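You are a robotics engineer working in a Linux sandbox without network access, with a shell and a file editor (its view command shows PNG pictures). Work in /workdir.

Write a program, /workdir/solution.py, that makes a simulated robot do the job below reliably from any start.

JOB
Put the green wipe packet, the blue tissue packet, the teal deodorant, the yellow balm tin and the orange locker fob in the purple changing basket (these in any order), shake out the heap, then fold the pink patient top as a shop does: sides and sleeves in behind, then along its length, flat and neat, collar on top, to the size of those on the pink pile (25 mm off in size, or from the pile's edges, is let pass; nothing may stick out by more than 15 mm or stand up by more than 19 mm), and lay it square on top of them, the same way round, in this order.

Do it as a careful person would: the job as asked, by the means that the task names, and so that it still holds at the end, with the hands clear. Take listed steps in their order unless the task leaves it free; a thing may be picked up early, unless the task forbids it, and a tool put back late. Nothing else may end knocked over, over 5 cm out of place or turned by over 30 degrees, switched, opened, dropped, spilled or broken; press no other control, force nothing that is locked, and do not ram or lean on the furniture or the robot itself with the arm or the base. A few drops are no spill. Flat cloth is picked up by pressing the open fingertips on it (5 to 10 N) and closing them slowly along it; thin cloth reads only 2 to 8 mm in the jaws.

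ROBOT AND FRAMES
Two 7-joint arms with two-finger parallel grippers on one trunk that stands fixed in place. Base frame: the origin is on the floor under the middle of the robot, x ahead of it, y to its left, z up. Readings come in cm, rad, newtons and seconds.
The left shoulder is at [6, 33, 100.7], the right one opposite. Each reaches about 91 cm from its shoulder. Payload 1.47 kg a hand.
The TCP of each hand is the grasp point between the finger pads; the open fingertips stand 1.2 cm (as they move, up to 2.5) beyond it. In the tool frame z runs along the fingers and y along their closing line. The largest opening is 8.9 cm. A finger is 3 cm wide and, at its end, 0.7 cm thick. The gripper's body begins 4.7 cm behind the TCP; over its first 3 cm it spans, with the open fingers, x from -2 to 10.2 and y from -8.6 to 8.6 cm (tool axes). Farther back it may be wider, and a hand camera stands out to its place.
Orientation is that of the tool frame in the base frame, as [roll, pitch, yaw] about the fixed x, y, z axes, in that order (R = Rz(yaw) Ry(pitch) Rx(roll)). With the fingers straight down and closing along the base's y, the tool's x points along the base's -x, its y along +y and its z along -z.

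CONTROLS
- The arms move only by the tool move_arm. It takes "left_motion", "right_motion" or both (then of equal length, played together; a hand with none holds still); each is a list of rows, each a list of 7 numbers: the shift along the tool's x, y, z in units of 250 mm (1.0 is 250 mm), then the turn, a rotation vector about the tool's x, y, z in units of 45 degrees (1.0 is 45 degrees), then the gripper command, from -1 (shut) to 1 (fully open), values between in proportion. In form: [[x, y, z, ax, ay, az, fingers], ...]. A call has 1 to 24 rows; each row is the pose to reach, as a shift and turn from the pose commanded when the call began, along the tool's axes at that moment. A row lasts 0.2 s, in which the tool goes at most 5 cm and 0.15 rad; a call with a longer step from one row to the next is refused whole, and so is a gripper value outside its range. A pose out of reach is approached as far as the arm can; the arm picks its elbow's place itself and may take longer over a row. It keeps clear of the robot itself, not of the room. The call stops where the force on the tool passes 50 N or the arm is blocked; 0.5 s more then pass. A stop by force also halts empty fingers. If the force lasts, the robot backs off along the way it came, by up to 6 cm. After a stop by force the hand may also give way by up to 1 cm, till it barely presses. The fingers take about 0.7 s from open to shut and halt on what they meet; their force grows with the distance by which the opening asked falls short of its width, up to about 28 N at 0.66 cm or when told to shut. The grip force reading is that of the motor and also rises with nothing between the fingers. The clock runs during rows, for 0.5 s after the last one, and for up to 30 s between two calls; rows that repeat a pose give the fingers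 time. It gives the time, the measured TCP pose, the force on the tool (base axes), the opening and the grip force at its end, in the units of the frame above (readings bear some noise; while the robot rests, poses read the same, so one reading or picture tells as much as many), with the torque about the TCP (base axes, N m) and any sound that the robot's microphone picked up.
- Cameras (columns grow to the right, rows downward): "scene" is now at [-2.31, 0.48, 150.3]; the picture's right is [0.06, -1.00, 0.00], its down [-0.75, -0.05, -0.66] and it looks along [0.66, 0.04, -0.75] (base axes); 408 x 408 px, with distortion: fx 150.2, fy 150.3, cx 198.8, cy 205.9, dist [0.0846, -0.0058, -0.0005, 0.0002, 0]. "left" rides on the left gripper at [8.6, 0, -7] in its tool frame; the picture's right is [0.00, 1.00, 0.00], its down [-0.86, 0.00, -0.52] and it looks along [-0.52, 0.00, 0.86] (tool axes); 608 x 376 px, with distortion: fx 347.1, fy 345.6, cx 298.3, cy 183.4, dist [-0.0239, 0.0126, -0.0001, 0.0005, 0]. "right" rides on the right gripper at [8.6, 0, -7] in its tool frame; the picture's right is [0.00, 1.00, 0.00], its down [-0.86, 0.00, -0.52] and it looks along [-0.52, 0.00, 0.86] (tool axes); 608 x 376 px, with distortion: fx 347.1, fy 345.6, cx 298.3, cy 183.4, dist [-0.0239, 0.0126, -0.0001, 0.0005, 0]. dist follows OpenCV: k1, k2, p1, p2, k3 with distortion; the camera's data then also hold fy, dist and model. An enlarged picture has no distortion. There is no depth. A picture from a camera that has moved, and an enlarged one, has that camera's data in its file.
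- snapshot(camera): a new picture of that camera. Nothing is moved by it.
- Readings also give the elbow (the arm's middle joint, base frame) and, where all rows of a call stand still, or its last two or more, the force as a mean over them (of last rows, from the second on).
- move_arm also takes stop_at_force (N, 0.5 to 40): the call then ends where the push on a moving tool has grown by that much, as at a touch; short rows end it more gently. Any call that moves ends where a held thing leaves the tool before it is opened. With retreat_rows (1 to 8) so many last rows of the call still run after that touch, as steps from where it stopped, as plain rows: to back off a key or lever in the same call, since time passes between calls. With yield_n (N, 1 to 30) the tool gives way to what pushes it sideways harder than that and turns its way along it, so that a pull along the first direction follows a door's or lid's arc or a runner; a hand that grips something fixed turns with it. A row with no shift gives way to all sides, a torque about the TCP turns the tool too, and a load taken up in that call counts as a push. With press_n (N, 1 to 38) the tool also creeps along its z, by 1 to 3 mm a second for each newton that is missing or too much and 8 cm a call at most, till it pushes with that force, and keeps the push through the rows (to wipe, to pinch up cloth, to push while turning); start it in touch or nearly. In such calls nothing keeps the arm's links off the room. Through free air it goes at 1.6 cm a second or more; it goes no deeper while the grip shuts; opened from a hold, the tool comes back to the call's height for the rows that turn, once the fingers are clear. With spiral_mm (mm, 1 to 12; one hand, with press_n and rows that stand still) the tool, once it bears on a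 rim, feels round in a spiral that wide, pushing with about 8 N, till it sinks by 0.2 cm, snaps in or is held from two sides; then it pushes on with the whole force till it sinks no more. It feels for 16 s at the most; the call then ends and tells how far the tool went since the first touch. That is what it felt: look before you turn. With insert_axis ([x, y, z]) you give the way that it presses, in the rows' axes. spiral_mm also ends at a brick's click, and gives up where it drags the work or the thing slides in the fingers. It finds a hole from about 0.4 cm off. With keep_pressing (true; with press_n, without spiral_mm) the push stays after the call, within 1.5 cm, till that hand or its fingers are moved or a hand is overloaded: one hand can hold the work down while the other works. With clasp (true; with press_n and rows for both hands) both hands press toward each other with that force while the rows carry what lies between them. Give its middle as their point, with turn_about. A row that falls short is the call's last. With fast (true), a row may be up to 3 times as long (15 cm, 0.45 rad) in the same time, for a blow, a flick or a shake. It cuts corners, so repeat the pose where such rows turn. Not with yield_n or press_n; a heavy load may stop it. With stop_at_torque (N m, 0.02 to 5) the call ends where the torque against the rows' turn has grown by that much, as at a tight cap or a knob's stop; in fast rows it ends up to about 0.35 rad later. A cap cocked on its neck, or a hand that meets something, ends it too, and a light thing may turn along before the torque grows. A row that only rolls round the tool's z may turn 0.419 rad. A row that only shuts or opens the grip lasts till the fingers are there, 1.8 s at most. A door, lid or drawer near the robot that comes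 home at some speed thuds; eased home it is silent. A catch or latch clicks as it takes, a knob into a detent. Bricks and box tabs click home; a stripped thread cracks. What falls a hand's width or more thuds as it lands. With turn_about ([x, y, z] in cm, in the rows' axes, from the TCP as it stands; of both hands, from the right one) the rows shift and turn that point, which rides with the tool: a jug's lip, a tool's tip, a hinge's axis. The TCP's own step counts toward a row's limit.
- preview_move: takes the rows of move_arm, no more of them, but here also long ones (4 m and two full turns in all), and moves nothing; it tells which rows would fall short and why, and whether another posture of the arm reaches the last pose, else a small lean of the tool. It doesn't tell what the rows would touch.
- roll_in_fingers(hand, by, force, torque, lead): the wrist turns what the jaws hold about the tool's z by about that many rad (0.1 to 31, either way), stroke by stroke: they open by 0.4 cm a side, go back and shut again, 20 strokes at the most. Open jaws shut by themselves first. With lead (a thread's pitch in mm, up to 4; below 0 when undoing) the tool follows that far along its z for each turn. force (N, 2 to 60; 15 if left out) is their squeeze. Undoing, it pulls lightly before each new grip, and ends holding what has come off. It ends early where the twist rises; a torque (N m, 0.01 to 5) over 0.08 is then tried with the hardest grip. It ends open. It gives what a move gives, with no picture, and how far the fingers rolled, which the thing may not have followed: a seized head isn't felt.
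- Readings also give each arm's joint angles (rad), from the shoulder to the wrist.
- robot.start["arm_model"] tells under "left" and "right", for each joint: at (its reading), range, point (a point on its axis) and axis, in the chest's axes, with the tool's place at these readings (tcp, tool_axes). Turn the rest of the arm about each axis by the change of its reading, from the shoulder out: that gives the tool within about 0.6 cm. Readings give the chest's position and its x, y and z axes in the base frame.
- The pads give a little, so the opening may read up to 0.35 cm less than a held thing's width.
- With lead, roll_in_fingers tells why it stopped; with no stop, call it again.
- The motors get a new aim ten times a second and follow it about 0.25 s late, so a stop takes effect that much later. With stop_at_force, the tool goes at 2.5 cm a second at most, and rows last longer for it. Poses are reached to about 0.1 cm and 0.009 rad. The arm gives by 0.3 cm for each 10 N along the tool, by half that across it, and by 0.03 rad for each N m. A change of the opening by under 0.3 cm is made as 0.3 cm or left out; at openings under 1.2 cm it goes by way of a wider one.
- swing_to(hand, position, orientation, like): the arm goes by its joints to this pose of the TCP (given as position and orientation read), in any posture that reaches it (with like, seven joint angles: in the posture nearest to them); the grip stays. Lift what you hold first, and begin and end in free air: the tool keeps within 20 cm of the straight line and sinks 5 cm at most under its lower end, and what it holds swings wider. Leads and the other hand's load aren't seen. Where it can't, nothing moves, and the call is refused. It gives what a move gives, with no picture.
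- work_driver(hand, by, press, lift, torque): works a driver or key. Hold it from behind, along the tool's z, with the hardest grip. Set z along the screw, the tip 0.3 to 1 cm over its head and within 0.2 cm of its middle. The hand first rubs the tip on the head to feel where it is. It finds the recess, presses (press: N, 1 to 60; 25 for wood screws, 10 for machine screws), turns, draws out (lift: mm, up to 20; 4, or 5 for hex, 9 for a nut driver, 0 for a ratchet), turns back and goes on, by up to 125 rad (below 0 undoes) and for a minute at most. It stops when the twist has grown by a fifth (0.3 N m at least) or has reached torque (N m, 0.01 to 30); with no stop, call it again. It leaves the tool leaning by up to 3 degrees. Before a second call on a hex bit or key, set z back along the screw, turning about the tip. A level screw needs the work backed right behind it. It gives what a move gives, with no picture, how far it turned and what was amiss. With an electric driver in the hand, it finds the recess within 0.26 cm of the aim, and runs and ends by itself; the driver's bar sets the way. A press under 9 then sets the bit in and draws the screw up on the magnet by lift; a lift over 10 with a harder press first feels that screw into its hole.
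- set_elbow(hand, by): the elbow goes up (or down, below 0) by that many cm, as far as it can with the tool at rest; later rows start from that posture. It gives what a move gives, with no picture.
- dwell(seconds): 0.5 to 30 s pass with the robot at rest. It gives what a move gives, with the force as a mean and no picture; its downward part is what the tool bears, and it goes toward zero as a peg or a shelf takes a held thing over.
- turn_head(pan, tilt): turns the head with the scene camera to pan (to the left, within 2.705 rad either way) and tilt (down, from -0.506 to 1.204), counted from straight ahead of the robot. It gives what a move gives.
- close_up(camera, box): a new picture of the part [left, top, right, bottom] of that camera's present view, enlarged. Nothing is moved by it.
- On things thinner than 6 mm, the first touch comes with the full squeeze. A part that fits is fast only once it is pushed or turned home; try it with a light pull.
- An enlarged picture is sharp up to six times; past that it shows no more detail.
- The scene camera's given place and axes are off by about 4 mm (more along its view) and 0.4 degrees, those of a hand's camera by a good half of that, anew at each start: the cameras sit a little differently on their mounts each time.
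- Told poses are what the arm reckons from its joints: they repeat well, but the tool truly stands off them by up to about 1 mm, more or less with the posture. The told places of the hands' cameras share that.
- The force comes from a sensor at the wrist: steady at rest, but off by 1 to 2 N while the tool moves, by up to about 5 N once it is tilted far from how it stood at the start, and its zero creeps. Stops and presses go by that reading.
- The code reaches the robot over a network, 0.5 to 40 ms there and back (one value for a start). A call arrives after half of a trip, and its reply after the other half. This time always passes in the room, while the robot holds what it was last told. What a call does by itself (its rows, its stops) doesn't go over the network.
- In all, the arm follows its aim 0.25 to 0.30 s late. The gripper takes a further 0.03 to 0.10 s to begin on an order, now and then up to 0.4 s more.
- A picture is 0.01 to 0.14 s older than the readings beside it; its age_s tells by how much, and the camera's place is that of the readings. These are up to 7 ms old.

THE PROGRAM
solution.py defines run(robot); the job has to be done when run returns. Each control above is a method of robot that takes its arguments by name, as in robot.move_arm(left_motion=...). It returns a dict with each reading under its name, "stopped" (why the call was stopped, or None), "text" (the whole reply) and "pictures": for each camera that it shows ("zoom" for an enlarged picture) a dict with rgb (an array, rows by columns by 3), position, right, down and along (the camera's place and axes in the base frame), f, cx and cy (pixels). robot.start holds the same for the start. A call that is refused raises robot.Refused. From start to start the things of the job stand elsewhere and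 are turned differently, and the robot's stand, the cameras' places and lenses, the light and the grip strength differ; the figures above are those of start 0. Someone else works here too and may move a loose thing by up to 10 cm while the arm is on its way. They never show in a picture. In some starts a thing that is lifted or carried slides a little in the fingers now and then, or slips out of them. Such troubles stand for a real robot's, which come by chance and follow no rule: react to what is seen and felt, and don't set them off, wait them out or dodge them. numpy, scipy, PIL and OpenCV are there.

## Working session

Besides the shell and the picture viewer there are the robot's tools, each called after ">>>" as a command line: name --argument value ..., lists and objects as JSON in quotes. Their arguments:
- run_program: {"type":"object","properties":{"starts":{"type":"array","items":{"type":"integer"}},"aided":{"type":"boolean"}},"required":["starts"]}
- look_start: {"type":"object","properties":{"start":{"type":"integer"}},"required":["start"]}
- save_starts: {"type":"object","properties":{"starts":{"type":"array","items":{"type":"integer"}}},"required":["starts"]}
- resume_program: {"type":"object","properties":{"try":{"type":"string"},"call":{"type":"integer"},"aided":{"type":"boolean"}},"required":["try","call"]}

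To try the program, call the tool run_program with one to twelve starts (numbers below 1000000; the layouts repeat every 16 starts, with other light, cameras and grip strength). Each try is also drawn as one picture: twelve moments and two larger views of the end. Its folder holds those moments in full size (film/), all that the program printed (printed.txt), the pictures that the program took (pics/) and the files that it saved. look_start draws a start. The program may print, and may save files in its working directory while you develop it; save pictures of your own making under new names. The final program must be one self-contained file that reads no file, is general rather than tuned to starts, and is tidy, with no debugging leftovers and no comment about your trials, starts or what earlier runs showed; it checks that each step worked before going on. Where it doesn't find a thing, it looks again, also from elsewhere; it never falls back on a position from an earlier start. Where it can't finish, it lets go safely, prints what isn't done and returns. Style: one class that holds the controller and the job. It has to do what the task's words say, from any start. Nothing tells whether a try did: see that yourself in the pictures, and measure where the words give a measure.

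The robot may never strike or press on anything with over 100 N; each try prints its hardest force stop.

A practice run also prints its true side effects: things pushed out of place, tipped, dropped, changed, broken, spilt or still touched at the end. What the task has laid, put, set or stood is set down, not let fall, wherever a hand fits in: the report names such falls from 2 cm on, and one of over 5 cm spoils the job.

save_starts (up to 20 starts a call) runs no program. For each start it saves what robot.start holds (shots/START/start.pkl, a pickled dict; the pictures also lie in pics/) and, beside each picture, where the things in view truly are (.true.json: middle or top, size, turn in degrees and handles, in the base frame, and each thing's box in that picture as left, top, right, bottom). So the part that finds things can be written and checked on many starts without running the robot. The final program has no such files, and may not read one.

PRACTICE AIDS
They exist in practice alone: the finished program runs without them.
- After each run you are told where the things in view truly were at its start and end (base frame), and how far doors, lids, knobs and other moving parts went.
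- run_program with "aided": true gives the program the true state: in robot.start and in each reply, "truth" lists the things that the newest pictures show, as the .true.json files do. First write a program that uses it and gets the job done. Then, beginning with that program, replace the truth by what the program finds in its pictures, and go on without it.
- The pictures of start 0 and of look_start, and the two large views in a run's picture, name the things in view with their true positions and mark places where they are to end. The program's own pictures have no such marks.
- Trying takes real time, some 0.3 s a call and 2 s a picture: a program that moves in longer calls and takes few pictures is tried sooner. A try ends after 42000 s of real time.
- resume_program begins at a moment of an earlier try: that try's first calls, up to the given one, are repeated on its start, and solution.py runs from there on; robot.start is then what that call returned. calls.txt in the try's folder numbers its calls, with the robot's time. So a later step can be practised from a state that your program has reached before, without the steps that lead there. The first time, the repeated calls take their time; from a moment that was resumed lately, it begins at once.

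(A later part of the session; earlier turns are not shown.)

```bash
cd /workdir; cat src/p0.py src/p1.py
```

```text
"""Tidies five toiletries into a basket, shakes out a top, folds it and lays it on its pile.

Lengths are in cm, in the robot's base frame.
"""
import cv2
import numpy as np
from scipy.optimize import least_squares
from scipy.spatial.transform import Rotation

TABLE, TRAY, PILE_TOP = 74.0, 74.4, 78.3
UP = np.array([0.0, 0.0, 1.0])
SIDE = {"left": 1, "right": -1}
OTHER = {"left": "right", "right": "left"}
SHOULDER = {"left": np.array([6.0, 33.0, 100.7]), "right": np.array([6.0, -33.0, 100.7])}
WRIST = np.array([7.6, 0.0, 24.7])  # from the wrist to the grasp point, in the axes of an unrolled tool
PARK = {"left": (42, 58, 108), "right": (42, -52, 108)}
REACH = 87.0
WIDE = 8.9

# Colours: ranges of log(red / green) and log(blue / green), counted from those of the table.
COLOURS = {
    "teal": ((-3, -0.17), (-0.05, 0.33)),
    "green": ((-3, -0.15), (-3, -0.15)),
    "blue": ((-3, 0.1), (0.27, 3)),
    "yellow": ((0.1, 0.48), (-3, -0.35)),
    "orange": ((0.52, 3), (-3, -0.17)),
    "purple": ((0.25, 3), (0.48, 3)),
    "pink": ((0.33, 3), (-0.05, 0.42)),
}

# Name: its place in the basket, and the ways it can lie. Each gives the length (0 for an upright cylinder), width,
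# foot and top of the coloured part, and the height at which to grip.
ITEMS = {
    "teal deodorant": ((-4.0, 5.8), [(0, 3.0, 0, 1.9, 5.1), (3.8, 3.0, 0.8, 2.2, 2.85)]),
    "green wipe packet": ((2.9, -4.4), [(7.0, 4.2, 0, 2.0, 2.75), (7.0, 2.0, 0, 4.2, 3.5)]),
    "blue tissue packet": ((2.9, 4.4), [(6.9, 4.45, 0, 2.2, 2.75), (6.9, 2.2, 0, 4.5, 3.5)]),
    "yellow balm tin": ((-4.0, -5.4), [(0, 3.6, 1.3, 2.2, 2.85)]),
    "orange locker fob": ((-4.0, -0.2), [(4.4, 2.95, 0.3, 1.4, 2.85), (4.4, 1.6, 0.3, 2.8, 3.0)]),
}
#CONSTANTS


class Job:
    def __init__(self, robot):
        self.robot = robot
        self.reply = robot.start
        self.aim = {hand: self.pose(hand) for hand in SIDE}
        self.jaws = {hand: WIDE for hand in SIDE}
        self.table_tint = {}
        self.head_error = np.eye(3)
        self.scene = self.pile = self.basket = None
        self.fold, self.slant = {}, {}

    # ---- Moving

    def pose(self, hand):
        turn = Rotation.from_euler("xyz", self.reply[hand + "_orientation"]).as_matrix()
        return np.array(self.reply[hand + "_position"], float), turn

    def place(self, hand):
        return self.aim[hand][0]

    def opening(self, hand):
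        return self.reply[hand + "_opening"]

    def force(self, hand):
        return np.array(self.reply[hand + "_contact_force"], float)

    @staticmethod
    def way(heading):
        return np.array([np.cos(np.radians(heading)), np.sin(np.radians(heading)), 0.0])

    @staticmethod
    def tool(heading, lean):
        """Fingers down, leaning toward the heading and closing across it (degrees)."""
        return Rotation.from_euler("ZYZ", [heading, 180 - lean, 180], degrees=True).as_matrix()

    @staticmethod
    def bearing(hand, point):
        x, y = np.asarray(point[:2]) - SHOULDER[hand][:2]
        return np.degrees(np.arctan2(y, x))

    @staticmethod
    def wrist_distance(hand, point, turn):
        x, y, z = turn.T @ (point - SHOULDER[hand])
        return np.hypot(np.hypot(x, y) - WRIST[0], z - WRIST[2])

    @staticmethod
    def lean(hand, point, least=0.0, limit=62.0):
        """How far the tool must lean away from its shoulder for the wrist to stay within the limit."""
        leans = np.radians(np.arange(least, 111))
        offset = np.asarray(point, float) - SHOULDER[hand]
        spans = np.hypot(np.hypot(*offset[:2]) - WRIST[0] * np.cos(leans) - WRIST[2] * np.sin(leans),
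                         offset[2] - WRIST[0] * np.sin(leans) + WRIST[2] * np.cos(leans))
        return np.degrees(leans[np.argmin(np.maximum(spans, limit))])

    def outward(self, hand, point, least=0.0, limit=62.0, ridge=None):
        """The tool leaning just enough to reach the point; with ridge, its pads lie along that compass direction."""
        turn = self.tool(self.bearing(hand, point), self.lean(hand, point, least, limit))
        if ridge is None:
            return turn
        across = np.cross(turn[:, 2], self.way(ridge))
        across /= np.linalg.norm(across)
        return np.c_[np.cross(across, turn[:, 2]), across, turn[:, 2]]

    def play(self, paths, **options):
        """Plays rows of (position, orientation, opening) for one hand or both; tells if they all ran."""
        count = max(map(len, paths.values()))
        paths = {hand: rows + rows[-1:] * (count - len(rows)) for hand, rows in paths.items()}
        for first in range(0, count, 24):
            motions = {}
            for hand, rows in paths.items():
                origin, axes = self.aim[hand]
                motions[hand + "_motion"] = [
                    [*axes.T @ (point - origin) / 25, *Rotation.from_matrix(axes.T @ turn).as_rotvec() / (np.pi / 4),
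                     float(np.clip(2 * jaws / WIDE - 1, -1, 1))] for point, turn, jaws in rows[first:first + 24]]
            self.reply = self.robot.move_arm(**motions, **options)
            there = not self.reply["stopped"]
            for hand, rows in paths.items():
                point, turn, self.jaws[hand] = rows[first:first + 24][-1]
                got = self.pose(hand)
                miss = max(np.linalg.norm(got[0] - point), 15 * Rotation.from_matrix(turn.T @ got[1]).magnitude())
                self.aim[hand] = got if self.reply["stopped"] or "press_n" in options else (point, turn)
                if miss > 1.5:
                    self.aim[hand], there = got, False
            if not there:
                return False
        return True

    def go(self, *legs, step=4.8, rest=0, **options):
        """Moves through legs, each {hand: (position, orientation or None, opening if it changes)}."""
        hands = {hand for leg in legs for hand in leg}
        paths = {hand: [(*self.aim[hand], self.jaws[hand])] for hand in hands}
        for leg in legs:
            moves = {}
            for hand in hands:
                start, axes, jaws = paths[hand][-1]
                point, turn, jaws = (*leg.get(hand, (start, None)), jaws)[:3]
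                swing = np.zeros(3) if turn is None else Rotation.from_matrix(axes.T @ turn).as_rotvec()
                moves[hand] = start, np.array(point, float) - start, axes, swing, jaws
            need = max(max(np.linalg.norm(m[1]) / step, np.linalg.norm(m[3]) * 33 / max(step, 4.8)) for m in moves.values())
            count = max(1, int(np.ceil(need)))
            for hand, (start, shift, axes, swing, jaws) in moves.items():
                paths[hand] += [(start + shift * part, axes @ Rotation.from_rotvec(swing * part).as_matrix(), jaws)
                                for part in np.arange(1, count + 1) / count]
        if step > 4.9:
            options["fast"] = True
        return self.play({hand: rows[1:] + rows[-1:] * rest for hand, rows in paths.items()}, **options)

    def at(self, hand, point, *jaws, **style):
        """A leg that takes one hand to the point, or as near to it as the arm reaches."""
        offset = np.array(point, float) - SHOULDER[hand]
        offset[:2] *= min(np.sqrt(REACH ** 2 - offset[2] ** 2) / np.hypot(*offset[:2]), 1)
        point = SHOULDER[hand] + offset
        return {hand: (point, self.outward(hand, point, **style), *jaws)}

    def shifted(self, shift, *hands):
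        """A leg that shifts the hands without turning them."""
        return {hand: (self.place(hand) + shift, None) for hand in hands}

    def parked(self, *hands):
        return {hand: self.at(hand, PARK[hand], WIDE, least=20)[hand] for hand in hands}

    def grip(self, **openings):
        return self.play({hand: [(*self.aim[hand], jaws)] for hand, jaws in openings.items()})

    def swing(self, hand, point, turn):
        """Takes a hand to the pose by its joints, so that the elbow ends on top."""
        bearing = self.bearing(hand, point)
        roll = Rotation.from_matrix(self.tool(bearing, np.degrees(np.arccos(-turn[2, 2]))).T @ turn).as_rotvec()[2]
        like = [-SIDE[hand] * np.radians(bearing), -0.3, 0, 2.2, 0, 0.8, roll]
        angles = Rotation.from_matrix(turn).as_euler("xyz")
        self.reply = self.robot.swing_to(hand=hand, position=point.tolist(), orientation=angles.tolist(), like=like)
        self.aim[hand] = self.pose(hand)

    def straighten(self, *hands, beyond=0.8):
        """Brings elbows that have drifted aside back on top, where the arms reach farthest and move most freely."""
        for hand in hands:
            if abs(self.reply[hand + "_joint angles"][2]) > beyond:
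                try:
                    if self.holds(hand):
                        self.reply = self.robot.set_elbow(hand=hand, by=20)
                    else:
                        self.swing(hand, *self.aim[hand])
                except self.robot.Refused:
                    print('refused to straighten', hand)  #D
                    continue

    def get_ready(self):
        for hand in SIDE:
            self.swing(hand, *self.parked(hand)[hand][:2])
        self.reply = self.robot.turn_head(pan=0.15, tilt=0.6)
        self.scene = self.snapshot("scene")
    # ---- Seeing

    @staticmethod
    def project(picture, points):
        offset = np.asarray(points, float) - picture["position"]
        depth = np.maximum(offset @ picture["along"], 1e-3)
        x, y = np.clip(offset @ picture["right"] / depth, -3, 3), np.clip(offset @ picture["down"] / depth, -3, 3)
        k1, k2, p1, p2, k3 = picture["dist"]
        r2 = np.minimum(x * x + y * y, 5)
        scale = 1 + k1 * r2 + k2 * r2 ** 2 + k3 * r2 ** 3
        x, y = x * scale + 2 * p1 * x * y + p2 * (r2 + 2 * x * x), y * scale + p1 * (r2 + 2 * y * y) + 2 * p2 * x * y
        return np.stack([picture["f"] * x + picture["cx"], picture["fy"] * y + picture["cy"]], -1)

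    @staticmethod
    def shadow(picture, points, height):
        """Where the lines of sight through the points meet the given height."""
        offset = np.asarray(points, float) - picture["position"]
        return (picture["position"] + offset * (height - picture["position"][2]) / np.minimum(offset[..., 2:], -1e-3))[..., :2]

    def develop(self, raw, camera):
        picture = {key: np.array(raw[key], float) for key in ("position", "right", "down", "along", "f", "cx", "cy")}
        picture.update(camera=camera, fy=raw.get("fy") or raw["f"], dist=np.zeros(5) if raw.get("dist") is None else raw["dist"])
        if camera == "scene":
            for axis in ("right", "down", "along"):
                picture[axis] = self.head_error @ picture[axis]
        level = np.log(cv2.GaussianBlur(np.asarray(raw["rgb"], np.float32), (0, 0), 0.8) + 4)
        picture["tint"] = np.dstack([level[..., 0] - level[..., 1], level[..., 2] - level[..., 1], level[..., 1]])
        if camera not in self.table_tint:
            self.table_tint[camera] = 0
            tint = self.sample(picture, self.level_grid((50, 125), (-40, 65), TABLE, 1.0)).reshape(-1, 3)
            tint = tint[tint[:, 2] > 4.2]
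            greenest = np.median(tint[tint[:, 0] < np.percentile(tint[:, 0], 35)], 0)
            self.table_tint[camera] = np.median(tint[abs(tint - greenest)[:, :2].max(1) < 0.08], 0)
        return picture

    def snapshot(self, camera):
        return self.develop(self.robot.snapshot(camera=camera)["pictures"][camera], camera)

    def zoom(self, points):
        """An enlarged picture from the head that takes in the points."""
        pixels = self.project(self.scene, np.reshape(points, (-1, 3)))
        size = self.scene["tint"].shape[0]
        half = min(np.ptp(pixels, axis=0).max() / 2 + 2, size / 2)
        middle = np.clip((pixels.min(0) + pixels.max(0)) / 2, half, size - half)
        box = [int(value) for value in (*middle - half, *middle + half)]
        return self.develop(self.robot.close_up(camera="scene", box=box)["pictures"]["zoom"], "scene")

    def sample(self, picture, points):
        """Redness, blueness and brightness at the points, each counted from the table's own."""
        pixels = self.project(picture, points).astype(np.float32)
        tint = cv2.remap(picture["tint"], pixels, None, cv2.INTER_LINEAR, borderValue=(np.nan,) * 3)
        return tint - self.table_tint[picture["camera"]]

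    def shows(self, picture, grid, colour):
        """Where the picture shows the colour at the grid's points."""
        tint = self.sample(picture, grid)
        mask = tint[..., 2] > -1.9
        for channel, (low, high) in enumerate(COLOURS[colour]):
            mask &= (tint[..., channel] > low) & (tint[..., channel] < high)
        return cv2.morphologyEx(mask.astype(np.uint8), cv2.MORPH_OPEN, np.ones((3, 3), np.uint8)) > 0

    @staticmethod
    def level_grid(xs, ys, height, pitch):
        x, y = np.meshgrid(np.arange(*xs, pitch), np.arange(*ys, pitch), indexing="ij")
        return np.dstack([x, y, np.full_like(x, height)])

    @staticmethod
    def patches(mask, least=1, bridge=1):
        """The connected parts of a mask, the largest first; gaps of up to bridge cells don't part them."""
        grown = cv2.dilate(mask.astype(np.uint8), np.ones((bridge, bridge), np.uint8))
        labels = cv2.connectedComponents(grown)[1] * mask
        areas = np.bincount(labels.ravel())[1:]
        return [labels == label + 1 for label in np.argsort(-areas)[:6] if areas[label] >= least]

    @staticmethod
    def turned(angle):
        return np.array([[np.cos(angle), -np.sin(angle)], [np.sin(angle), np.cos(angle)]])

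    @staticmethod
    def rim(length, width, height, rounding=0.0):
        """Points round a level rectangle with rounded corners; without a length, round a circle."""
        length, rounding = (length, rounding) if length else (width, width / 2)
        angles = (np.arange(24) + 0.5) * np.pi / 12
        ways = np.c_[np.cos(angles), np.sin(angles)]
        return np.c_[np.sign(ways) * [length / 2 - rounding, width / 2 - rounding] + ways * rounding, np.full(24, height)]

    def fit_solid(self, picture, spots, solid):
        """The place, turn and misfit of a solid whose outline, cast on the table, goes round the spots."""
        angles = np.arange(72) * np.pi / 36
        ways = np.array([np.cos(angles), np.sin(angles)])
        hull = cv2.convexHull(spots[:, :2].astype(np.float32))[:, 0]
        seen = (hull @ ways).max(0)

        def misfit(pose):
            points = np.c_[solid[:, :2] @ self.turned(pose[2]).T + pose[:2], solid[:, 2]]
            return (self.shadow(picture, points, TABLE) @ ways).max(0) - seen

        fits = [least_squares(misfit, [*hull.mean(0), angle], loss="soft_l1", f_scale=0.15, max_nfev=25) for angle in (-0.7, 0.02, 0.7, 1.5)]
        best = min(fits, key=lambda fit: fit.cost)
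        return best.x[:2], (best.x[2] + np.pi / 2) % np.pi - np.pi / 2, np.abs(best.fun).mean()

    def find(self, picture, colour, solids, region, pitch):
        """The best match in the region for one of the solids: (place, turn, misfit, which solid), or None."""
        grid = self.level_grid(*region, TABLE, pitch)
        least = min(np.prod(np.ptp(solid[:, :2], axis=0)) for solid in solids) / 6 / pitch ** 2
        fits = [(*self.fit_solid(picture, grid[patch], solid), which)
                for patch in self.patches(self.shows(picture, grid, colour), least, bridge=7)[:3]
                for which, solid in enumerate(solids)]
        return min(fits, key=lambda fit: fit[2] * (1 + fit[3]), default=None)

    def find_basket(self, picture):
        solid = np.vstack([self.rim(14.8, 19.7, TABLE + 5, 1.0), self.rim(13.2, 18.2, TABLE, 1.0)])
        return self.find(picture, "purple", [solid], ((44, 105), (20, 92)), 0.2)

    def find_pile(self, picture):
        solid = np.vstack([self.rim(LENGTH - 3.2, WIDTH, height, 0.8) - (1.4, 0, 0) for height in (PILE_TOP - 0.4, TRAY + 1)]
                          + [(LENGTH / 2 - 0.3, side * 7.5, PILE_TOP - 0.4) for side in (-1, 1)])
        return self.find(picture, "pink", [solid], ((44, 112), (-62, 12)), 0.2)

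    def find_item(self, picture, name):
        solids = []
        for length, width, foot, top, _ in ITEMS[name][1]:
            solid = np.vstack([self.rim(length, width, TRAY + height, 0.2) for height in (foot, top)])
            solids.append(solid if length or foot else solid[solid[:, 0] > 0])  # a cylinder hides half of its foot
        return self.find(picture, name.split()[0], solids, ((45, 100), (-20, 80)), 0.15)

    def within(self, spots, thing, length, width):
        """Which spots lie in a rectangle of that size round the thing."""
        local = abs((spots - thing[0]) @ self.turned(thing[1]))
        return (local[..., 0] < length / 2) & (local[..., 1] < width / 2)

    def on_pile(self, points):
        """Points given from the middle of the pile along its length and width, in the base frame."""
        points = np.array(points, float)
        points[..., :2] = points[..., :2] @ self.turned(self.pile[1]).T + self.pile[0]
        return points

    def cloth(self, picture, grid):
        """Where the picture shows the top at the grid's points, leaving out what lines up with the pile."""
        mask = self.shows(picture, grid, "pink")
        for height in (TRAY + 0.5, PILE_TOP):
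            mask &= ~self.within(self.shadow(picture, grid, height), self.pile, LENGTH + 4, WIDTH + 4)
        found = self.patches(mask, 200)
        if not found:
            raise RuntimeError("the top is not where it should be")
        return found[0]

    def spread(self, xs, ys, picture=None, pitch=0.25):
        """The spots in that part of the table which the top covers, as the picture or else the head shows them."""
        grid = self.level_grid(xs, ys, TABLE + 0.6, pitch)
        return grid[self.cloth(picture or self.zoom(grid[::10, ::10]), grid)][:, :2]

    @staticmethod
    def edge(spots, origin, way):
        """Where a line from the origin along the way leaves the cloth."""
        offset = spots - origin
        reach = (offset @ way)[abs(offset @ [-way[1], way[0]]) < 1.0]
        if len(reach) < 50:
            raise RuntimeError("the top's edge is not where it should be")
        return origin + way * np.percentile(reach, 99.5)

    def find_neck(self, spots, guess, heading):
        """The middle of the neck's edge, the top's turn and the misfit, from the outline of the collar."""
        offsets, best = np.arange(-100, 101) * 0.3, (None, None, np.inf)
        for angle in np.radians(heading + np.arange(-24, 25, 2)):
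            along, across = ((spots - guess) @ self.turned(angle)).T
            outline = np.full(len(offsets), -50.0)
            np.maximum.at(outline, np.clip(np.round(across / 0.3).astype(int) + 100, 0, 200), along)
            for middle in offsets[abs(offsets) < 13]:
                near = abs(offsets - middle) < 11
                for size in (1.0, 0.92, 0.84):
                    rest = outline[near] - np.interp(abs(offsets[near] - middle) / size, *COLLAR)
                    misfit = np.minimum(abs(rest - np.median(rest)), 1.5).mean() / size
                    if misfit < best[2]:
                        best = guess + self.turned(angle) @ (np.median(rest), middle), angle, misfit
        return best

    def neckline(self, picture, neck, height):
        """How plainly the seam of the front's deep neckline shows below the neck, from 0 to 1."""
        local = self.level_grid((-13, 0), (-8, 8.1), height, 0.2)
        grid = np.dstack([local[..., :2] @ self.turned(neck[1]).T + neck[0], local[..., 2]])
        inside = cv2.erode(self.shows(picture, grid, "pink").astype(np.float32), np.ones((3, 3)))
        light = np.nan_to_num(self.sample(picture, grid)[..., 2]) * inside
        near, wide = (cv2.GaussianBlur(light, (0, 0), blur) / (cv2.GaussianBlur(inside, (0, 0), blur) + 1e-3) for blur in (1, 4))
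        dark = (np.clip((wide - near) / 0.04, -1, 1) * inside)[15:44, 15:66]
        darkest = dark[:, 0]
        for column in range(1, 51):  # the darkest line that first falls and then rises
            steps = np.pad(darkest, 1, constant_values=-99) - 0.15
            darkest = dark[:, column] + np.max([darkest, steps[2:] if column < 29 else darkest, steps[:-2] if column > 21 else darkest], 0)
        return darkest.max() / 51
```

```bash
cd /workdir; cat src/p2.py; cat dev/hs6.py dev/hs.py dev/tr.py dev/hv.py dev/x4.py dev/build.py dev/dry.py
```

```text
    def look_down(self, hand, spot, height, jaws=WIDE):
        """A picture from the hand's camera, held nearly straight over the spot."""
        way = np.radians(self.bearing(hand, spot))
        self.go(self.at(hand, (spot[0] - 5 * np.cos(way), spot[1] - 5 * np.sin(way), height), jaws, least=27))
        return self.snapshot(hand)

    def locate(self, hand, finder, guesses, height, misfit, jaws=WIDE):
        """Looks down on one guess after another, and again on a poor match, until the finder is sure or nearly so."""
        matches = []
        for guess in guesses:
            for _ in range(2):
                found = finder(self.look_down(hand, guess, height, jaws))
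                print('locate', guess, found)  #D
                if found is None:
                    break
                if found[2] < misfit:
                    return found
                guess = found[0]
                matches.append(found)
        return min((found for found in matches if found[2] < 1.6 * misfit), key=lambda found: found[2], default=None)

    def survey(self):
        """Finds the pile and the basket with the hands' cameras, and trues the head's camera up on them."""
        self.head_error = np.eye(3)
        seen = [self.find_pile(self.zoom(self.level_grid((46, 101), (-52, 4), TABLE, 9))),
                self.find_basket(self.zoom(self.level_grid((46, 86), (34, 80), TABLE, 13)))]
        self.pile = self.locate("right", self.find_pile, [(seen[0] or [(72, -25)])[0], (72, -15), (72, -35)], 120, 0.9)
        self.go(self.parked("right"))
        self.basket = self.locate("left", self.find_basket, [(seen[1] or [(64, 55)])[0], (64, 45), (64, 65)], 100, 0.6)
        if self.pile is None or self.basket is None:
            raise LookupError("the pile or the basket is not to be seen")
        if all(seen):
            sights = [[np.append(found[0], TABLE + 3) - self.scene["position"] for found in pair]
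                      for pair in ((self.pile, self.basket), seen)]
            error = Rotation.align_vectors(*sights)[0]
            print('head', seen, np.degrees(error.as_rotvec()).round(2).tolist())  #D
            if error.magnitude() < 0.03:
                self.head_error = error.as_matrix()

    # ---- The toiletries

    def pick(self, name, found, higher):
        """Takes the item, looking again on the way down; gives its width and its height in the hand, or None."""
        for above in (11.5, 5.0):
            spot, angle, _, which = found
            length, width, _, _, height = ITEMS[name][1][which]
            height += higher
            turn = self.tool(np.degrees(angle) if length else 0, 8)
            self.go({"left": ((*spot, TRAY + height + above), turn, WIDE if above > 6 else width + 1.7)})
            again = self.find_item(self.snapshot("left"), name)
            print('pick', name, found, again)  #D
            if again is None or np.linalg.norm(again[0] - spot) > (2.5 if above > 6 else 1.0):
                self.go(self.shifted((13 - above) * UP, "left"))
                return None
            if above > 6:
                found = again
        down = self.go({"left": ((*spot, TRAY + height), turn)}, stop_at_force=8)
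        if down:
            self.grip(left=width - 0.45)
        if down and -0.41 < self.opening("left") - width < 0.13:
            return width, height
        self.grip(left=width + 1.7)
        self.go(self.shifted(12 * UP, "left"))
        return None

    def basket_has_moved(self):
        """Whether the left hand's camera shows basket where the table should be, or table where the basket should."""
        (x, y), picture = self.basket[0], self.snapshot("left")
        grid = self.level_grid((x - 16, x + 16), (y - 18, y + 18), TABLE + 5, 0.25)
        table = (abs(self.sample(picture, grid)) < (0.07, 0.07, 0.7)).all(2) & self.within(grid[..., :2], self.basket, 13, 18)
        purple = self.shows(picture, grid, "purple") & ~self.within(grid[..., :2], self.basket, 18, 23)
        print('basket check', table.sum() / 16, purple.sum() / 16)  #D
        return np.sum(table | purple) * 0.25 ** 2 > 5

    def find_basket_again(self, jaws):
        self.basket = self.locate("left", self.find_basket, [self.basket[0], (64, 45), (64, 65)], 100, 0.6, jaws) or self.basket

    def set_down(self, name, width, height):
        """Carries the held item over the basket and lowers it to the floor of its slot; tells if it got there."""
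        def over_slot(lift):
            slot = self.basket[0] + self.turned(self.basket[1]) @ ITEMS[name][0]
            return {"left": ((*slot, TRAY + height + lift), self.tool(np.degrees(self.basket[1]), 8))}

        def held():
            return self.opening("left") > width - 0.41

        self.go(self.shifted(8 * UP, "left"), over_slot(7.5), over_slot(4.8))
        for attempt in range(2):
            if held() and (attempt or self.basket_has_moved()):
                self.go(over_slot(8))
                self.find_basket_again(self.jaws["left"])
                self.go(over_slot(8), over_slot(4.8))
            if held():
                self.go(over_slot(-0.6), stop_at_force=3)
            if self.place("left")[2] < TRAY + height + 3:  # a higher touch is one on the basket's rim
                break
        arrived = held()
        self.grip(left=width + 0.9)
        self.go({"left": ((*self.place("left")[:2], 89), None)})
        return arrived

    def stow(self, name):
        """Puts the item in the basket. After a miss or a slip it may lie by the tray's rim, and is gripped above that."""
        for higher in (0, 0.4, 0.4, 0, 0.4, 0.8):
            found = self.locate("left", lambda picture: self.find_item(picture, name),
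                                [(65, 24), (58, 42), (58, 2), (74, 22), (70, 50), (66, 66)], 101, 0.7)
            if found is None or self.within(found[0], self.basket, 13, 18):
                return
            held = self.pick(name, found, higher)
            if held and self.set_down(name, *held):
                return

    def missing_items(self):
        """The items that don't show in the basket, seen from up to three places."""
        self.find_basket_again(WIDE)
        (x, y), missing = self.basket[0], list(ITEMS)
        grid = self.level_grid((x - 13, x + 13), (y - 13, y + 13), TABLE + 5, 0.15)
        inside = self.within(grid[..., :2], self.basket, 14, 19)
        for offset in (-9, 0, -14):
            picture = self.look_down("left", (x, y + offset), 100)
            print('in basket', [np.sum(self.shows(picture, grid, name.split()[0]) & inside) * 0.0225 for name in ITEMS])  #D
            missing = [name for name in missing if np.sum(self.shows(picture, grid, name.split()[0]) & inside) * 0.15 ** 2 < 0.8]
            if not missing:
                break
        return missing

    def fill_basket(self):
        """Puts the items in the basket; gives those that are not in it."""
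        missing = list(ITEMS)
        for _ in range(3):
            for name in missing:
                self.stow(name)
            missing = self.missing_items()
            if not missing:
                break
        return missing
from hs import *
S=[d for d in D if d['hem'] and d['span']>55 and d['kind'] in('HN','BH','HSd','HS')]
def corner(depths):
    points=np.c_[np.arange(len(depths))/2,depths]
    tip=np.argmax(depths-0.6*points[:,0]+100*(depths>=min(20,depths.max()))); first=min(np.argmax(depths>3),tip-1)
    edge=points[first:tip+1]-(first/2,3); edge[0]=0
    bend=edge@(edge[-1,::-1]*(-1,1))/np.linalg.norm(edge[-1])
    cuff=(depths[tip+6:]-depths[tip:-6]).max()
    step=(depths[8:tip+5]-depths[:tip-3]).max()
    return depths[tip]+1.6*cuff-bend.max(),tip,cuff,-bend.min(),step,depths[tip]-depths[tip:tip+24].min()
rows=[]
for d in S:
    c={s:corner(d['depths'][::-s]) for s in(1,-1)}; hem=max(c,key=lambda s:c[s][0]); d['c']=c[hem]; d['h']=hem
    i=c[d['hem']][1]; P=np.array([d['off'][::-d['hem']][i],d['depths'][::-d['hem']][i]])
    d['is']=min(np.linalg.norm(P-d['Q'][k]) for k in('S1','S2'))<4

if __name__=='__main__':
  print('wrong side',[(d['run'][-3:],d['n'],d['kind']) for d in S if d['h']!=d['hem']])
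  for d in sorted(S,key=lambda d:(d['is'],d['c'][3])):
    if d['h']==d['hem'] and (d['is'] or d['c'][4]>11): print(d['run'][-3:],d['n'],d['kind'],int(d['is']),'cuff %.1f hollow %.1f step %.1f rise %.1f'%d['c'][2:],end=' | ')
import pickle, numpy as np, cv2, sys
D=pickle.load(open('/workdir/dev/holds_old.pkl','rb'))+pickle.load(open('/workdir/dev/holds032.pkl','rb'))
CAM=np.array([-2.5,0.5,151])
for d in D:
    d['span']=np.linalg.norm(d['tips']['left']-d['tips']['right']); d['mid']=(d['tips']['left']+d['tips']['right'])/2; d['off']=d['ys']-d['mid'][1]
    def label(h):
        t=d['tips'][h]; dist={k:np.linalg.norm(t-p) for k,p in d['P'].items()}
        s=[k for k in('S1','S2') if dist[k]<6.5]
        if dist['N']>43 and min(dist['H1'],dist['H2'])<22: return min(('H1','H2'),key=dist.get)
        if s and dist['N']<14: return 'B'+s[0][1]
        if s: return s[0]
        if dist['N']<22: return 'N'
        if min(dist['S1'],dist['S2'])<14: return min(('S1','S2'),key=dist.get)
        return '?'
    d['l'],d['r']=label('left'),label('right'); a,b=sorted((d['l'],d['r'])); d['kind']=a[0]+b[0]+('d' if a[0]=='H' and b[0]=='S' and a[1]==b[1] else '')
    d['hem']=(d['l'][0]=='H')-(d['r'][0]=='H')
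    d['Q']={k:(lambda r:np.array([r[1]-d['mid'][1],d['mid'][2]-r[2]]))(CAM+(p-CAM)*(d['mid'][0]-CAM[0])/(p[0]-CAM[0])) for k,p in d['P'].items()}
def draw(ds,mark=None,out='/tmp/m.png'):
    ims=[]
    for d in ds:
        s=d['hem'] or 1; im=np.zeros((125,170,3),np.uint8); px=lambda o,z:(int(85-2*s*o),int(14+2*z))
        cv2.fillPoly(im,[np.array([px(o,z) for o,z in zip(d['off'],d['depths'])])],(90,70,110))
        for k,p in d['Q'].items(): cv2.circle(im,px(*p),2,{'H':(255,100,0),'S':(0,255,0),'N':(0,0,255)}[k[0]],-1)
        cv2.putText(im,f"{d['run'][-3:]}#{d['n']} {d['kind']} {d['span']:.0f} {d['depths'].max():.0f}",(2,10),0,0.38,(255,255,255),1)
        if mark: mark(d,im,px)
        ims.append(im)
    while len(ims)%11: ims.append(ims[0]*0)
    cv2.imwrite(out,np.vstack([np.hstack(ims[i:i+11]) for i in range(0,len(ims),11)]))
if __name__=='__main__':
    import collections; print(collections.Counter(d['kind'] for d in D))
    draw([d for d in D if d['kind'] in sys.argv[1:]])
# usage: tr.py RUNGLOB : sequence of holds with what each hand truly holds
import sys; sys.path.insert(0,'/workdir/dev')
from idx import *
for run in sorted(glob.glob('/workdir/runs/%s*'%sys.argv[1])):
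    idx=index(run); L=R=T=F=None; stage=''; out=[]
    for d in idx:
        L=d.get('l',L); R=d.get('r',R); T=d.get('truth',T)
        if 'n' in d: n=d['n']
        if d['line'].startswith('== '):
            stage=d['line'].split()[1]
            if stage in('take_sleeve','flip','lay_out','take_heap'): out.append({'take_sleeve':'T','flip':'F','lay_out':'**LAY**','take_heap':'\n   HEAP'}[stage])
        if d['line'].startswith('Mishap'): out.append('!%s@%s#%d'%(d['line'][8:30],stage,n))
        if d['line'].startswith('notch'):
            v=re.findall(r'-?\d+\.\d+',d['line'].replace('float64','')); out.append('n'+'/'.join('%.0f'%float(x) for x in v[1:4]))
        if d['line'].startswith('outline') and stage in('hang','hold_up'):
            P=dict(zip(('H1','H2','S1','S2','N'),T['own_corners']+[T['neck']]))
            near=lambda p:'%s:%d'%min((np.linalg.norm(p-np.array(q)),k) for k,q in P.items())[::-1]
            dep=max(map(int,re.findall(r'\d+',d['line'].split('[')[-1])))
            if stage=='hang': h='l' if 'left' in d['line'] else 'r'; out.append('\n      (%s %s %d #%d)'%(h,near(L if h=='l' else R),dep,n))
            else: out.append('[%s %s sp%.0f d%d #%d]'%(near(L),near(R),np.linalg.norm(L-R),dep,n))
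    print(run[-12:],' '.join(out))
# usage: hv.py FILTER page : rectified hold pictures with truth
import sys; ARGS=sys.argv[1:]; __name__='x'
exec(open('/workdir/dev/necks.py').read())
from hd2 import D
J={}
def image(d,s=4):
    run='/workdir/runs/'+d['run']
    if run not in J: J[run]=jobfor(run)[0]
    j=J[run]; p=pic(j,d['file']); x,y,z=d['mid']
    Z,Y=np.meshgrid(z+4-np.arange(56*s)/s,y+40-np.arange(80*s)/s,indexing='ij')
    im=cv2.remap(cv2.imread(d['file']),j.project(p,np.dstack([Y*0+x,Y,Z])).astype(np.float32),None,cv2.INTER_LINEAR)
    for k,q in d['P'].items():
        r=p['position']+(q-p['position'])*(x-p['position'][0])/(q[0]-p['position'][0])
        c=(int((y+40-r[1])*s),int((z+4-r[2])*s)); cv2.circle(im,c,3,{'H':(255,100,0),'S':(0,255,0),'N':(0,0,255)}[k[0]],-1); cv2.putText(im,k[1:],(c[0]+3,c[1]+10),0,0.35,(255,255,255),1)
    cv2.putText(im,f"{d['run'][-3:]}#{d['n']} {d['l']},{d['r']} {d['span']:.0f}",(2,56*s-4),0,0.45,(0,255,255),1); return im
if ARGS:
    sel=[d for d in D if eval(ARGS[0])]; print(len(sel)); k=int(ARGS[1]); ims=[image(d) for d in sel[30*k:30*k+30]]
    while len(ims)%5: ims.append(ims[0]*0)
    cv2.imwrite('/tmp/m.png',np.vstack([np.hstack(ims[i:i+5]) for i in range(0,len(ims),5)]))
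def run(robot):
    global PATIENCE
    aided = 'truth' in robot.start
    if aided: PATIENCE = 760
    robot = Spy(robot); j = Job(robot); forced = []
    for name in ('take_heap', 'take_from_pile', 'hang', 'hand_over', 'hold_up', 'take_sleeve', 'flip', 'lay_out', 'take_side', 'turn_side', 'turn_over', 'fold_sides', 'find_crease', 'take_crease', 'lay_on_pile', 'pat', 'lies_square'):
        def wrap(f, name=name):
            def g(*a):
                print('==', name, 'after call', robot.n, 't', robot.t, 'STATE', repr(dict(pile=(j.pile[0].tolist(), float(j.pile[1])), basket=(j.basket[0].tolist(), float(j.basket[1])), jaws=j.jaws, fold={h: float(v) for h, v in j.fold.items()}, slant={h: float(v) for h, v in j.slant.items()}, head=Rotation.from_matrix(j.head_error).as_rotvec().tolist())))
                if aided and robot.t > 780 and name in ('take_heap', 'hang', 'hand_over', 'hold_up', 'take_sleeve', 'flip', 'lay_out'): raise LookupError('practice cut')
                r = f(*a)
                if name == 'lies_square':
                    views(j); print('== verdict', r)
                    if r and aided and not forced and robot.t < 560:
                        forced.append(1); print('== FORCED RESTART'); return False
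                return r
            return g
        setattr(j, name, wrap(getattr(j, name)))
    j.work()
#!/usr/bin/env python3
# usage: build.py [--final] [extra dev files...]   joins src/p*.py into solution.py
import sys, glob, re, py_compile
args = sys.argv[1:]; final = '--final' in args; args = [a for a in args if a != '--final']
parts = [open(f).read() for f in sorted(glob.glob('/workdir/src/p*.py'))]
text = ''.join(parts).replace('#CONSTANTS\n', open('/workdir/src/constants.txt').read())
if final: text = ''.join(l for l in text.splitlines(True) if not l.rstrip().endswith('#D'))
for a in args: text += '\n' + open('/workdir/dev/' + a).read()
open('/workdir/solution.py', 'w').write(text); py_compile.compile('/workdir/solution.py', doraise=True); print(len(text.splitlines()), 'lines')
class Dry(Job):
    """perception faked"""
    face = True; taut = 60
    def zoom(s, p): np.reshape(p, (-1, 3)); return None
    def look_at_cloth(s, hand, spot, height=102):
        way = np.radians(s.bearing(hand, spot))
        s.go(s.at(hand, (spot[0] - 5 * np.cos(way), spot[1] - 5 * np.sin(way), height), WIDE, least=27))
        return None, s.spread((spot[0] - 22, spot[0] + 22), (spot[1] - 30, spot[1] + 30), None, 0.2)
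    def cloth(s, picture, grid):
        x, y, z = np.moveaxis(grid, 2, 0)
        if np.ptp(z) > 1: return z > z.max() - np.interp(y - s.middle()[1], *s.profile, left=0, right=0) if s.both else z > z.max() - 66
        import inspect; who = [f.function for f in inspect.stack(0)[1:6]]; e = s.tray_edge(60); c = max(s.tray_edge(56), s.tray_edge(76)) + 7
        boxes = dict(flip=((68, 90), (s.tray_edge(70) + 4.5, s.tray_edge(70) + 49.5)), take_sleeve=((68, 90), (e + 10, e + 38)), hand_over=((68, 90), (e + 8, e + 25)), take_heap=((70, 90), (2, 22)),
                     lay_out=((52, 110), (e - 4, e + 44)), take_side=((50.5, 110), (e - 4, e + 44)), turn_over=((50, 90), (e - 10, e + 50)),
                     fold_sides=((51.5, 81), (e, c + 36.3)), find_crease=((s.strip, s.strip + 25.8), (e, c + 36.3)))
        (a, b), (c, d) = boxes[[w for w in who if w in boxes][0]]
        return (x > a) & (x < b) & (y > c) & (y < d)
    def shows(s, picture, grid, colour): return np.arange(grid[..., 0].size).reshape(grid.shape[:2]) % 9 > 0
    def hanging(s, *hands):
        s.both = len(hands) == 2; return Job.hanging(s, *hands)
    def find_neck(s, spots, guess, heading): return np.array(guess, float) + (1, 0), np.radians(heading), 0.1
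    def neckline(s, *a): 
        f = s.face; s.face = True; return 0.9 if f else 0.2
    hang_l = 62; homes = 0
    def collar_is_home(s): s.homes += 1; return s.homes > 2
    def lies_square(s): s.look_down('right', s.pile[0], 120); s.go(s.shifted((0, -12, 0), 'right')); return True
    def force(s, hand): return np.array([0, -SIDE[hand] * max(s.span() - s.taut, 0) * 1.2, 0])
    def opening(s, hand): return 0.4
    def holds(s, hand): return s.jaws[hand] == 0
    def script(s, mirror, strip=55.5):
        s.strip = strip; m = lambda y, d: (np.array(y)[::mirror] * mirror, np.array(d)[::mirror])
        N = m([-34, -5, 15, 17, 19, 34], [0, 38, 39, 36, 16, 0]); C = m([-31, -7, 31], [0, 30, 0]); D = m([-24, -8, 4, 10, 22], [25, 50, 62, 50, 40])
        S = m([-32, -23, -22, 22, 23, 32], [0, 10, 45, 45, 10, 0]); H = m([-22, 22], [58, 58])
        Y = m([-34, -8, 3, 10, 32, 33], [0, 33, 26, 33, 22, 0])
        holds = iter([(N, 69), (S, 62), (H, 39)] if s.face and mirror > 0 else [(C, 62), (Y, 66), (N, 69), (S, 62), (H, 39)])
        base = s.hold_up
        def hold_up(span):
            s.profile, s.taut = next(holds); return base(span)
        s.hold_up = hold_up
        lay = s.lay_out
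        def lay_out(l): lay(s.hang_l); s.taut = 58
        s.lay_out = lay_out; s.fold_top(); s.take_from_pile(); s.hang('right'); s.clear_hands()
```

```bash
cd /workdir/dev; python3 tr.py 032 2>&1 | cut -c1-330
```

```text
032_start705 
   HEAP 
      (l H2:26 50 #106) 
      (r N:4 62 #116) [H2:3 N:4 sp64 d28 #130] n17/10/19 T [H1:3 N:5 sp59 d32 #146] n12/12/4 
      (r N:3 66 #151) [H2:5 N:4 sp61 d24 #163] n16/15/11 T [H1:5 N:5 sp60 d30 #180] n11/8/4 
      (r N:4 64 #185) [H2:4 N:5 sp64 d30 #199] n18/9/22 T [H2:4 S2:2 sp66 d38 #217] n18/4/9 T [S1:2 S2:3 sp54 d52 #231] F !the top is not in the @hold_up#241 
   HEAP 
      (l H2:2 74 #247) 
      (r S2:3 72 #257) [H2:3 S2:3 sp69 d41 #271] n24/1/9 T [S1:1 S2:3 sp63 d46 #288] F [H2:3 H1:3 sp40 d62 #301] **LAY**
032_start706 
   HEAP 
      (l S2:9 42 #105) 
      (r H2:3 74 #115) [S2:1 H2:3 sp71 d42 #130] n22/6/1 T [S2:1 S1:2 sp63 d46 #146] F [H1:3 H2:5 sp39 d58 #159] **LAY** !the top does not lie s@FORCED#227 
   HEAP 
      (r S2:17 46 #237) 
      (l H2:2 77 #247) [H2:2 N:12 sp64 d36 #258] n8/3/12 T [H2:3 N:8 sp60 d38 #274] n30/26/19 T [H1:4 N:8 sp65 d32 #292] n10/8/6 
      (r N:5 74 #297) [H1:1 N:8 sp63 d30 #309] n10/13/8 T [H2:5 N:8 sp60 d32 #325] n14/11/7 T [H1:3 N:8 sp59 d28 #341] n20/8/8 T [S2:1 N:7 sp44 d58 #352] n28/42/16 
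      (r N:6 68 #357) [H1:3 N:8 sp64 d32 #369] n10/8/7 T [H2:8 N:8 sp57 d37 #384] n32/25/5 T [H1:15 N:8 sp62 d32 #401] n6/7/3 !the hem's corners were@hold_up#401
032_start708 
   HEAP 
      (l H2:19 46 #111) 
      (r S2:3 68 #121) [H2:2 S2:5 sp68 d38 #135] n12/1/6 T [H2:3 N:7 sp63 d40 #153] n33/20/21 T [H1:3 N:7 sp64 d32 #169] n12/14/8 
      (r N:5 72 #174) [H1:2 N:7 sp66 d30 #187] n14/12/5 T [H2:4 N:7 sp60 d34 #203] n23/20/4 T [H1:3 N:7 sp63 d21 #220] n6/4/4 
      (r N:5 73 #225) [H1:3 N:7 sp66 d30 #238] n12/12/6 T [H2:7 N:7 sp62 d32 #256] n15/16/4 T [H1:18 N:7 sp62 d30 #273] n6/9/5 
      (r N:6 76 #278) [H1:2 N:7 sp66 d30 #291] n12/8/6 T [H2:7 N:7 sp55 d40 #304] n16/25/4 
      (l H2:7 76 #309) [H2:8 N:2 sp67 d40 #322] n10/1/14 T [H2:8 S2:1 sp66 d42 #341] n18/3/10 T [S1:6 S2:1 sp54 d44 #355] F [H2:2 H1:2 sp36 d58 #369] 
      (r H1:2 69 #374) [S1:3 H1:2 sp64 d40 #385] n16/8/6 T
032_start709 
   HEAP 
      (l S2:19 46 #99) 
      (r S1:2 64 #109) [H1:5 S1:2 sp64 d38 #122] n24/10/5 T [S2:2 S1:2 sp65 d45 #140] F [H1:5 H2:6 sp38 d63 #154] **LAY** !the top does not lie s@FORCED#226 
   HEAP 
      (r S2:16 49 #237) 
      (l H2:3 77 #247) [H2:3 N:14 sp66 d38 #260] n8/3/11 T [H2:3 N:8 sp64 d45 #279] n8/27/20 
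      (r N:6 75 #284) [H1:3 N:8 sp66 d35 #297] n9/7/4 T [H2:7 N:7 sp63 d41 #314] n14/19/4 T [H1:11 N:6 sp63 d36 #331] n8/5/0 
      (r N:7 74 #336) [H1:4 N:8 sp64 d36 #347] n7/15/5 T [H2:9 N:7 sp60 d42 #363] n12/24/5 
      (l H2:8 78 #368) [H2:9 N:16 sp66 d44 #381] n8/3/14 T [H2:9 N:12 sp60 d44 #397] n18/21/24 T
032_start710 
   HEAP 
      (l S2:7 44 #110) 
      (r S1:3 68 #120) [S2:2 S1:3 sp66 d34 #133] n6/7/5 T [S2:18 S1:3 sp54 d41 #148] n10/27/1 
      (l S2:17 55 #153) 
      (r S1:4 66 #163) [H1:2 S1:5 sp58 d31 #174] n6/7/4 T [H1:19 S1:4 sp49 d46 #187] n22/18/30 !the top is not in the @hang#191 
   HEAP 
      (l H1:5 53 #201) 
      (r S2:9 68 #211) [H2:2 S2:12 sp69 d38 #225] n7/2/9 T [H2:2 N:7 sp65 d42 #244] n28/23/27 T [H1:2 N:7 sp71 d38 #264] n10/3/3 
      (r N:7 79 #269) [H1:3 N:7 sp67 d36 #282] n6/11/4 T [H2:4 N:7 sp60 d34 #300] n8/14/3 
      (l H2:4 74 #305) [H2:5 N:7 sp66 d36 #318] n9/3/10 T [H2:5 S2:3 sp62 d34 #336] n6/2/18 
      (r S2:3 66 #341) [H2:3 S2:3 sp61 d34 #353] n6/2/20 T !the top is not in the @hold_up#371 
   HEAP 
      (r N:6 58 #381) 
      (l H2:5 66 #391) [H2:5 S2:5 sp58 d30 #402] n6/0/7 T
032_start711 
   HEAP 
      (l N:11 72 #103) !the top is not in the @hang#112 
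   HEAP 
      (l N:8 68 #122) 
      (r H1:2 71 #132) [N:9 H1:1 sp66 d34 #145] n6/16/1 T [S1:2 H1:2 sp66 d34 #164] n4/16/2 
      (l S1:2 74 #169) [S1:2 H1:3 sp67 d40 #181] n22/10/0 T [S1:2 S2:2 sp63 d44 #198] F [H2:2 H1:4 sp40 d59 #212] **LAY**
032_start713 
   HEAP 
      (l S2:9 42 #102) 
      (r H2:3 76 #112) [S2:2 H2:3 sp66 d40 #125] n23/9/5 T [S2:2 S1:1 sp62 d46 #142] F [H1:3 H2:7 sp41 d60 #156] **LAY** !the top does not lie s@FORCED#224 
   HEAP !the top is not in the @hang#233 
   HEAP 
      (l H1:4 62 #243) 
      (r N:2 67 #253) [H1:4 N:2 sp62 d30 #265] n8/6/18 T [H1:4 S1:2 sp65 d42 #284] n22/4/7 T [S2:1 S1:2 sp63 d44 #300] F [H1:4 H2:4 sp40 d62 #312] **LAY** !the collar is not wher@find_crease#342 
   HEAP 
      (l N:11 60 #352) 
      (r H2:3 75 #362) [N:13 H2:3 sp62 d32 #372] n8/15/9 T [S2:1 H2:3 sp63 d42 #389] n22/9/6 T
032_start715 
   HEAP 
      (l S2:4 40 #99) 
      (r H2:4 66 #109) [S2:2 H2:6 sp64 d30 #122] n24/1/17 T [S2:2 S1:3 sp63 d37 #138] n36/2/25 T [S2:2 H2:5 sp68 d34 #157] n20/0/4 T [S2:2 S1:2 sp62 d38 #174] n32/0/17 
      (l S2:2 78 #179) [S2:2 H2:2 sp70 d42 #192] n22/3/2 T [S2:2 S1:3 sp65 d46 #210] F [S2:3 H2:4 sp64 d40 #228] 
      (l S2:3 66 #233) [S2:3 H2:4 sp59 d42 #244] n22/6/9 T [S2:3 S1:3 sp63 d51 #261] F [H1:3 H2:3 sp41 d58 #273] **LAY**
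032_start716 
   HEAP 
      (l S2:10 42 #99) 
      (r H2:4 70 #109) [S2:2 H2:4 sp69 d44 #122] n24/4/3 T [S2:2 S1:2 sp65 d49 #140] F [H1:4 H2:5 sp37 d58 #153] **LAY** !the top does not lie s@verdict#221 
   HEAP 
      (r S2:22 54 #232) 
      (l H2:2 69 #242) [H2:2 S2:12 sp61 d34 #253] n8/2/10 T [H2:2 N:8 sp57 d36 #268] n6/26/17 
      (r N:5 64 #273) [H2:4 N:8 sp59 d34 #285] n4/19/12 T [H1:4 N:8 sp66 d38 #303] n6/2/8 
      (l H1:4 72 #308) [H1:4 N:1 sp61 d40 #318] n8/3/17 T [H1:4 S1:3 sp68 d42 #338] n16/1/9 T [S2:3 S1:3 sp60 d38 #354] n38/34/2 T [H1:2 S1:2 sp65 d37 #372] n12/4/1 
      (r S1:2 78 #377) [H1:4 S1:2 sp66 d37 #390] n26/16/3 T
032_start717 
   HEAP 
      (l S2:4 40 #99) 
      (r H2:4 66 #109) [S2:1 H2:5 sp67 d28 #123] n23/1/12 T [S2:1 S1:2 sp63 d48 #139] F [H1:3 H2:4 sp40 d60 #152] **LAY** !the top does not lie s@FORCED#220 
   HEAP 
      (r S2:18 47 #231) 
      (l S1:2 45 #241) 
      (r S2:5 54 #251) 
      (l H2:3 68 #261) [H2:6 N:5 sp60 d26 #272] n6/8/9 T [H2:5 S1:2 sp52 d48 #285] n16/23/20 
      (r S1:2 75 #290) [H1:3 S1:2 sp72 d41 #305] n23/0/6 T [S2:4 S1:2 sp63 d46 #322] F [H1:3 H2:4 sp39 d58 #336] **LAY**
032_start718 
   HEAP 
      (l N:13 74 #113) 
      (r H1:5 72 #123) [N:4 H1:3 sp61 d30 #133] n4/9/1 T [S2:20 H1:4 sp57 d46 #148] n4/31/21 
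      (l N:20 74 #153) [S2:20 H1:7 sp63 d40 #165] n10/16/11 T [S2:4 H2:11 sp57 d32 #181] n12/11/11 
      (l N:3 68 #186) [N:5 H1:3 sp63 d26 #198] n12/5/13 T [N:3 H2:18 sp60 d39 #214] n6/12/8 
      (r H2:15 70 #219) [N:3 H2:18 sp67 d34 #232] n4/10/3 T [S2:8 H2:18 sp63 d43 #249] n8/11/3 
      (l S2:7 78 #254) [S2:8 H2:2 sp66 d38 #267] n6/10/2 T [N:5 H2:2 sp55 d33 #281] n5/11/2 
      (l N:6 62 #286) [N:6 H2:3 sp57 d36 #298] n5/12/2 T [S1:3 H2:3 sp50 d60 #311] n10/33/15 
      (l S1:3 77 #316) [S1:3 H1:3 sp73 d44 #330] n21/10/3 T [S1:2 S2:2 sp65 d48 #349] F [H2:3 H1:3 sp39 d56 #362] **LAY** !the top could not be p@take_crease#419
032_start719 
   HEAP 
      (l N:14 73 #101) 
      (r H1:8 70 #111) [N:13 H1:9 sp63 d33 #123] n6/5/3 T [S2:9 H1:9 sp54 d52 #137] n13/32/18 
      (l S2:7 64 #142) [S2:9 H1:11 sp64 d44 #154] n18/15/8 T [S2:8 S1:2 sp55 d49 #167] n36/10/14 
      (l S2:8 74 #172) [S2:9 H2:3 sp69 d42 #186] n13/10/1 T [S2:8 S1:3 sp55 d50 #199] F [H1:4 H2:4 sp38 d56 #213] **LAY**
```

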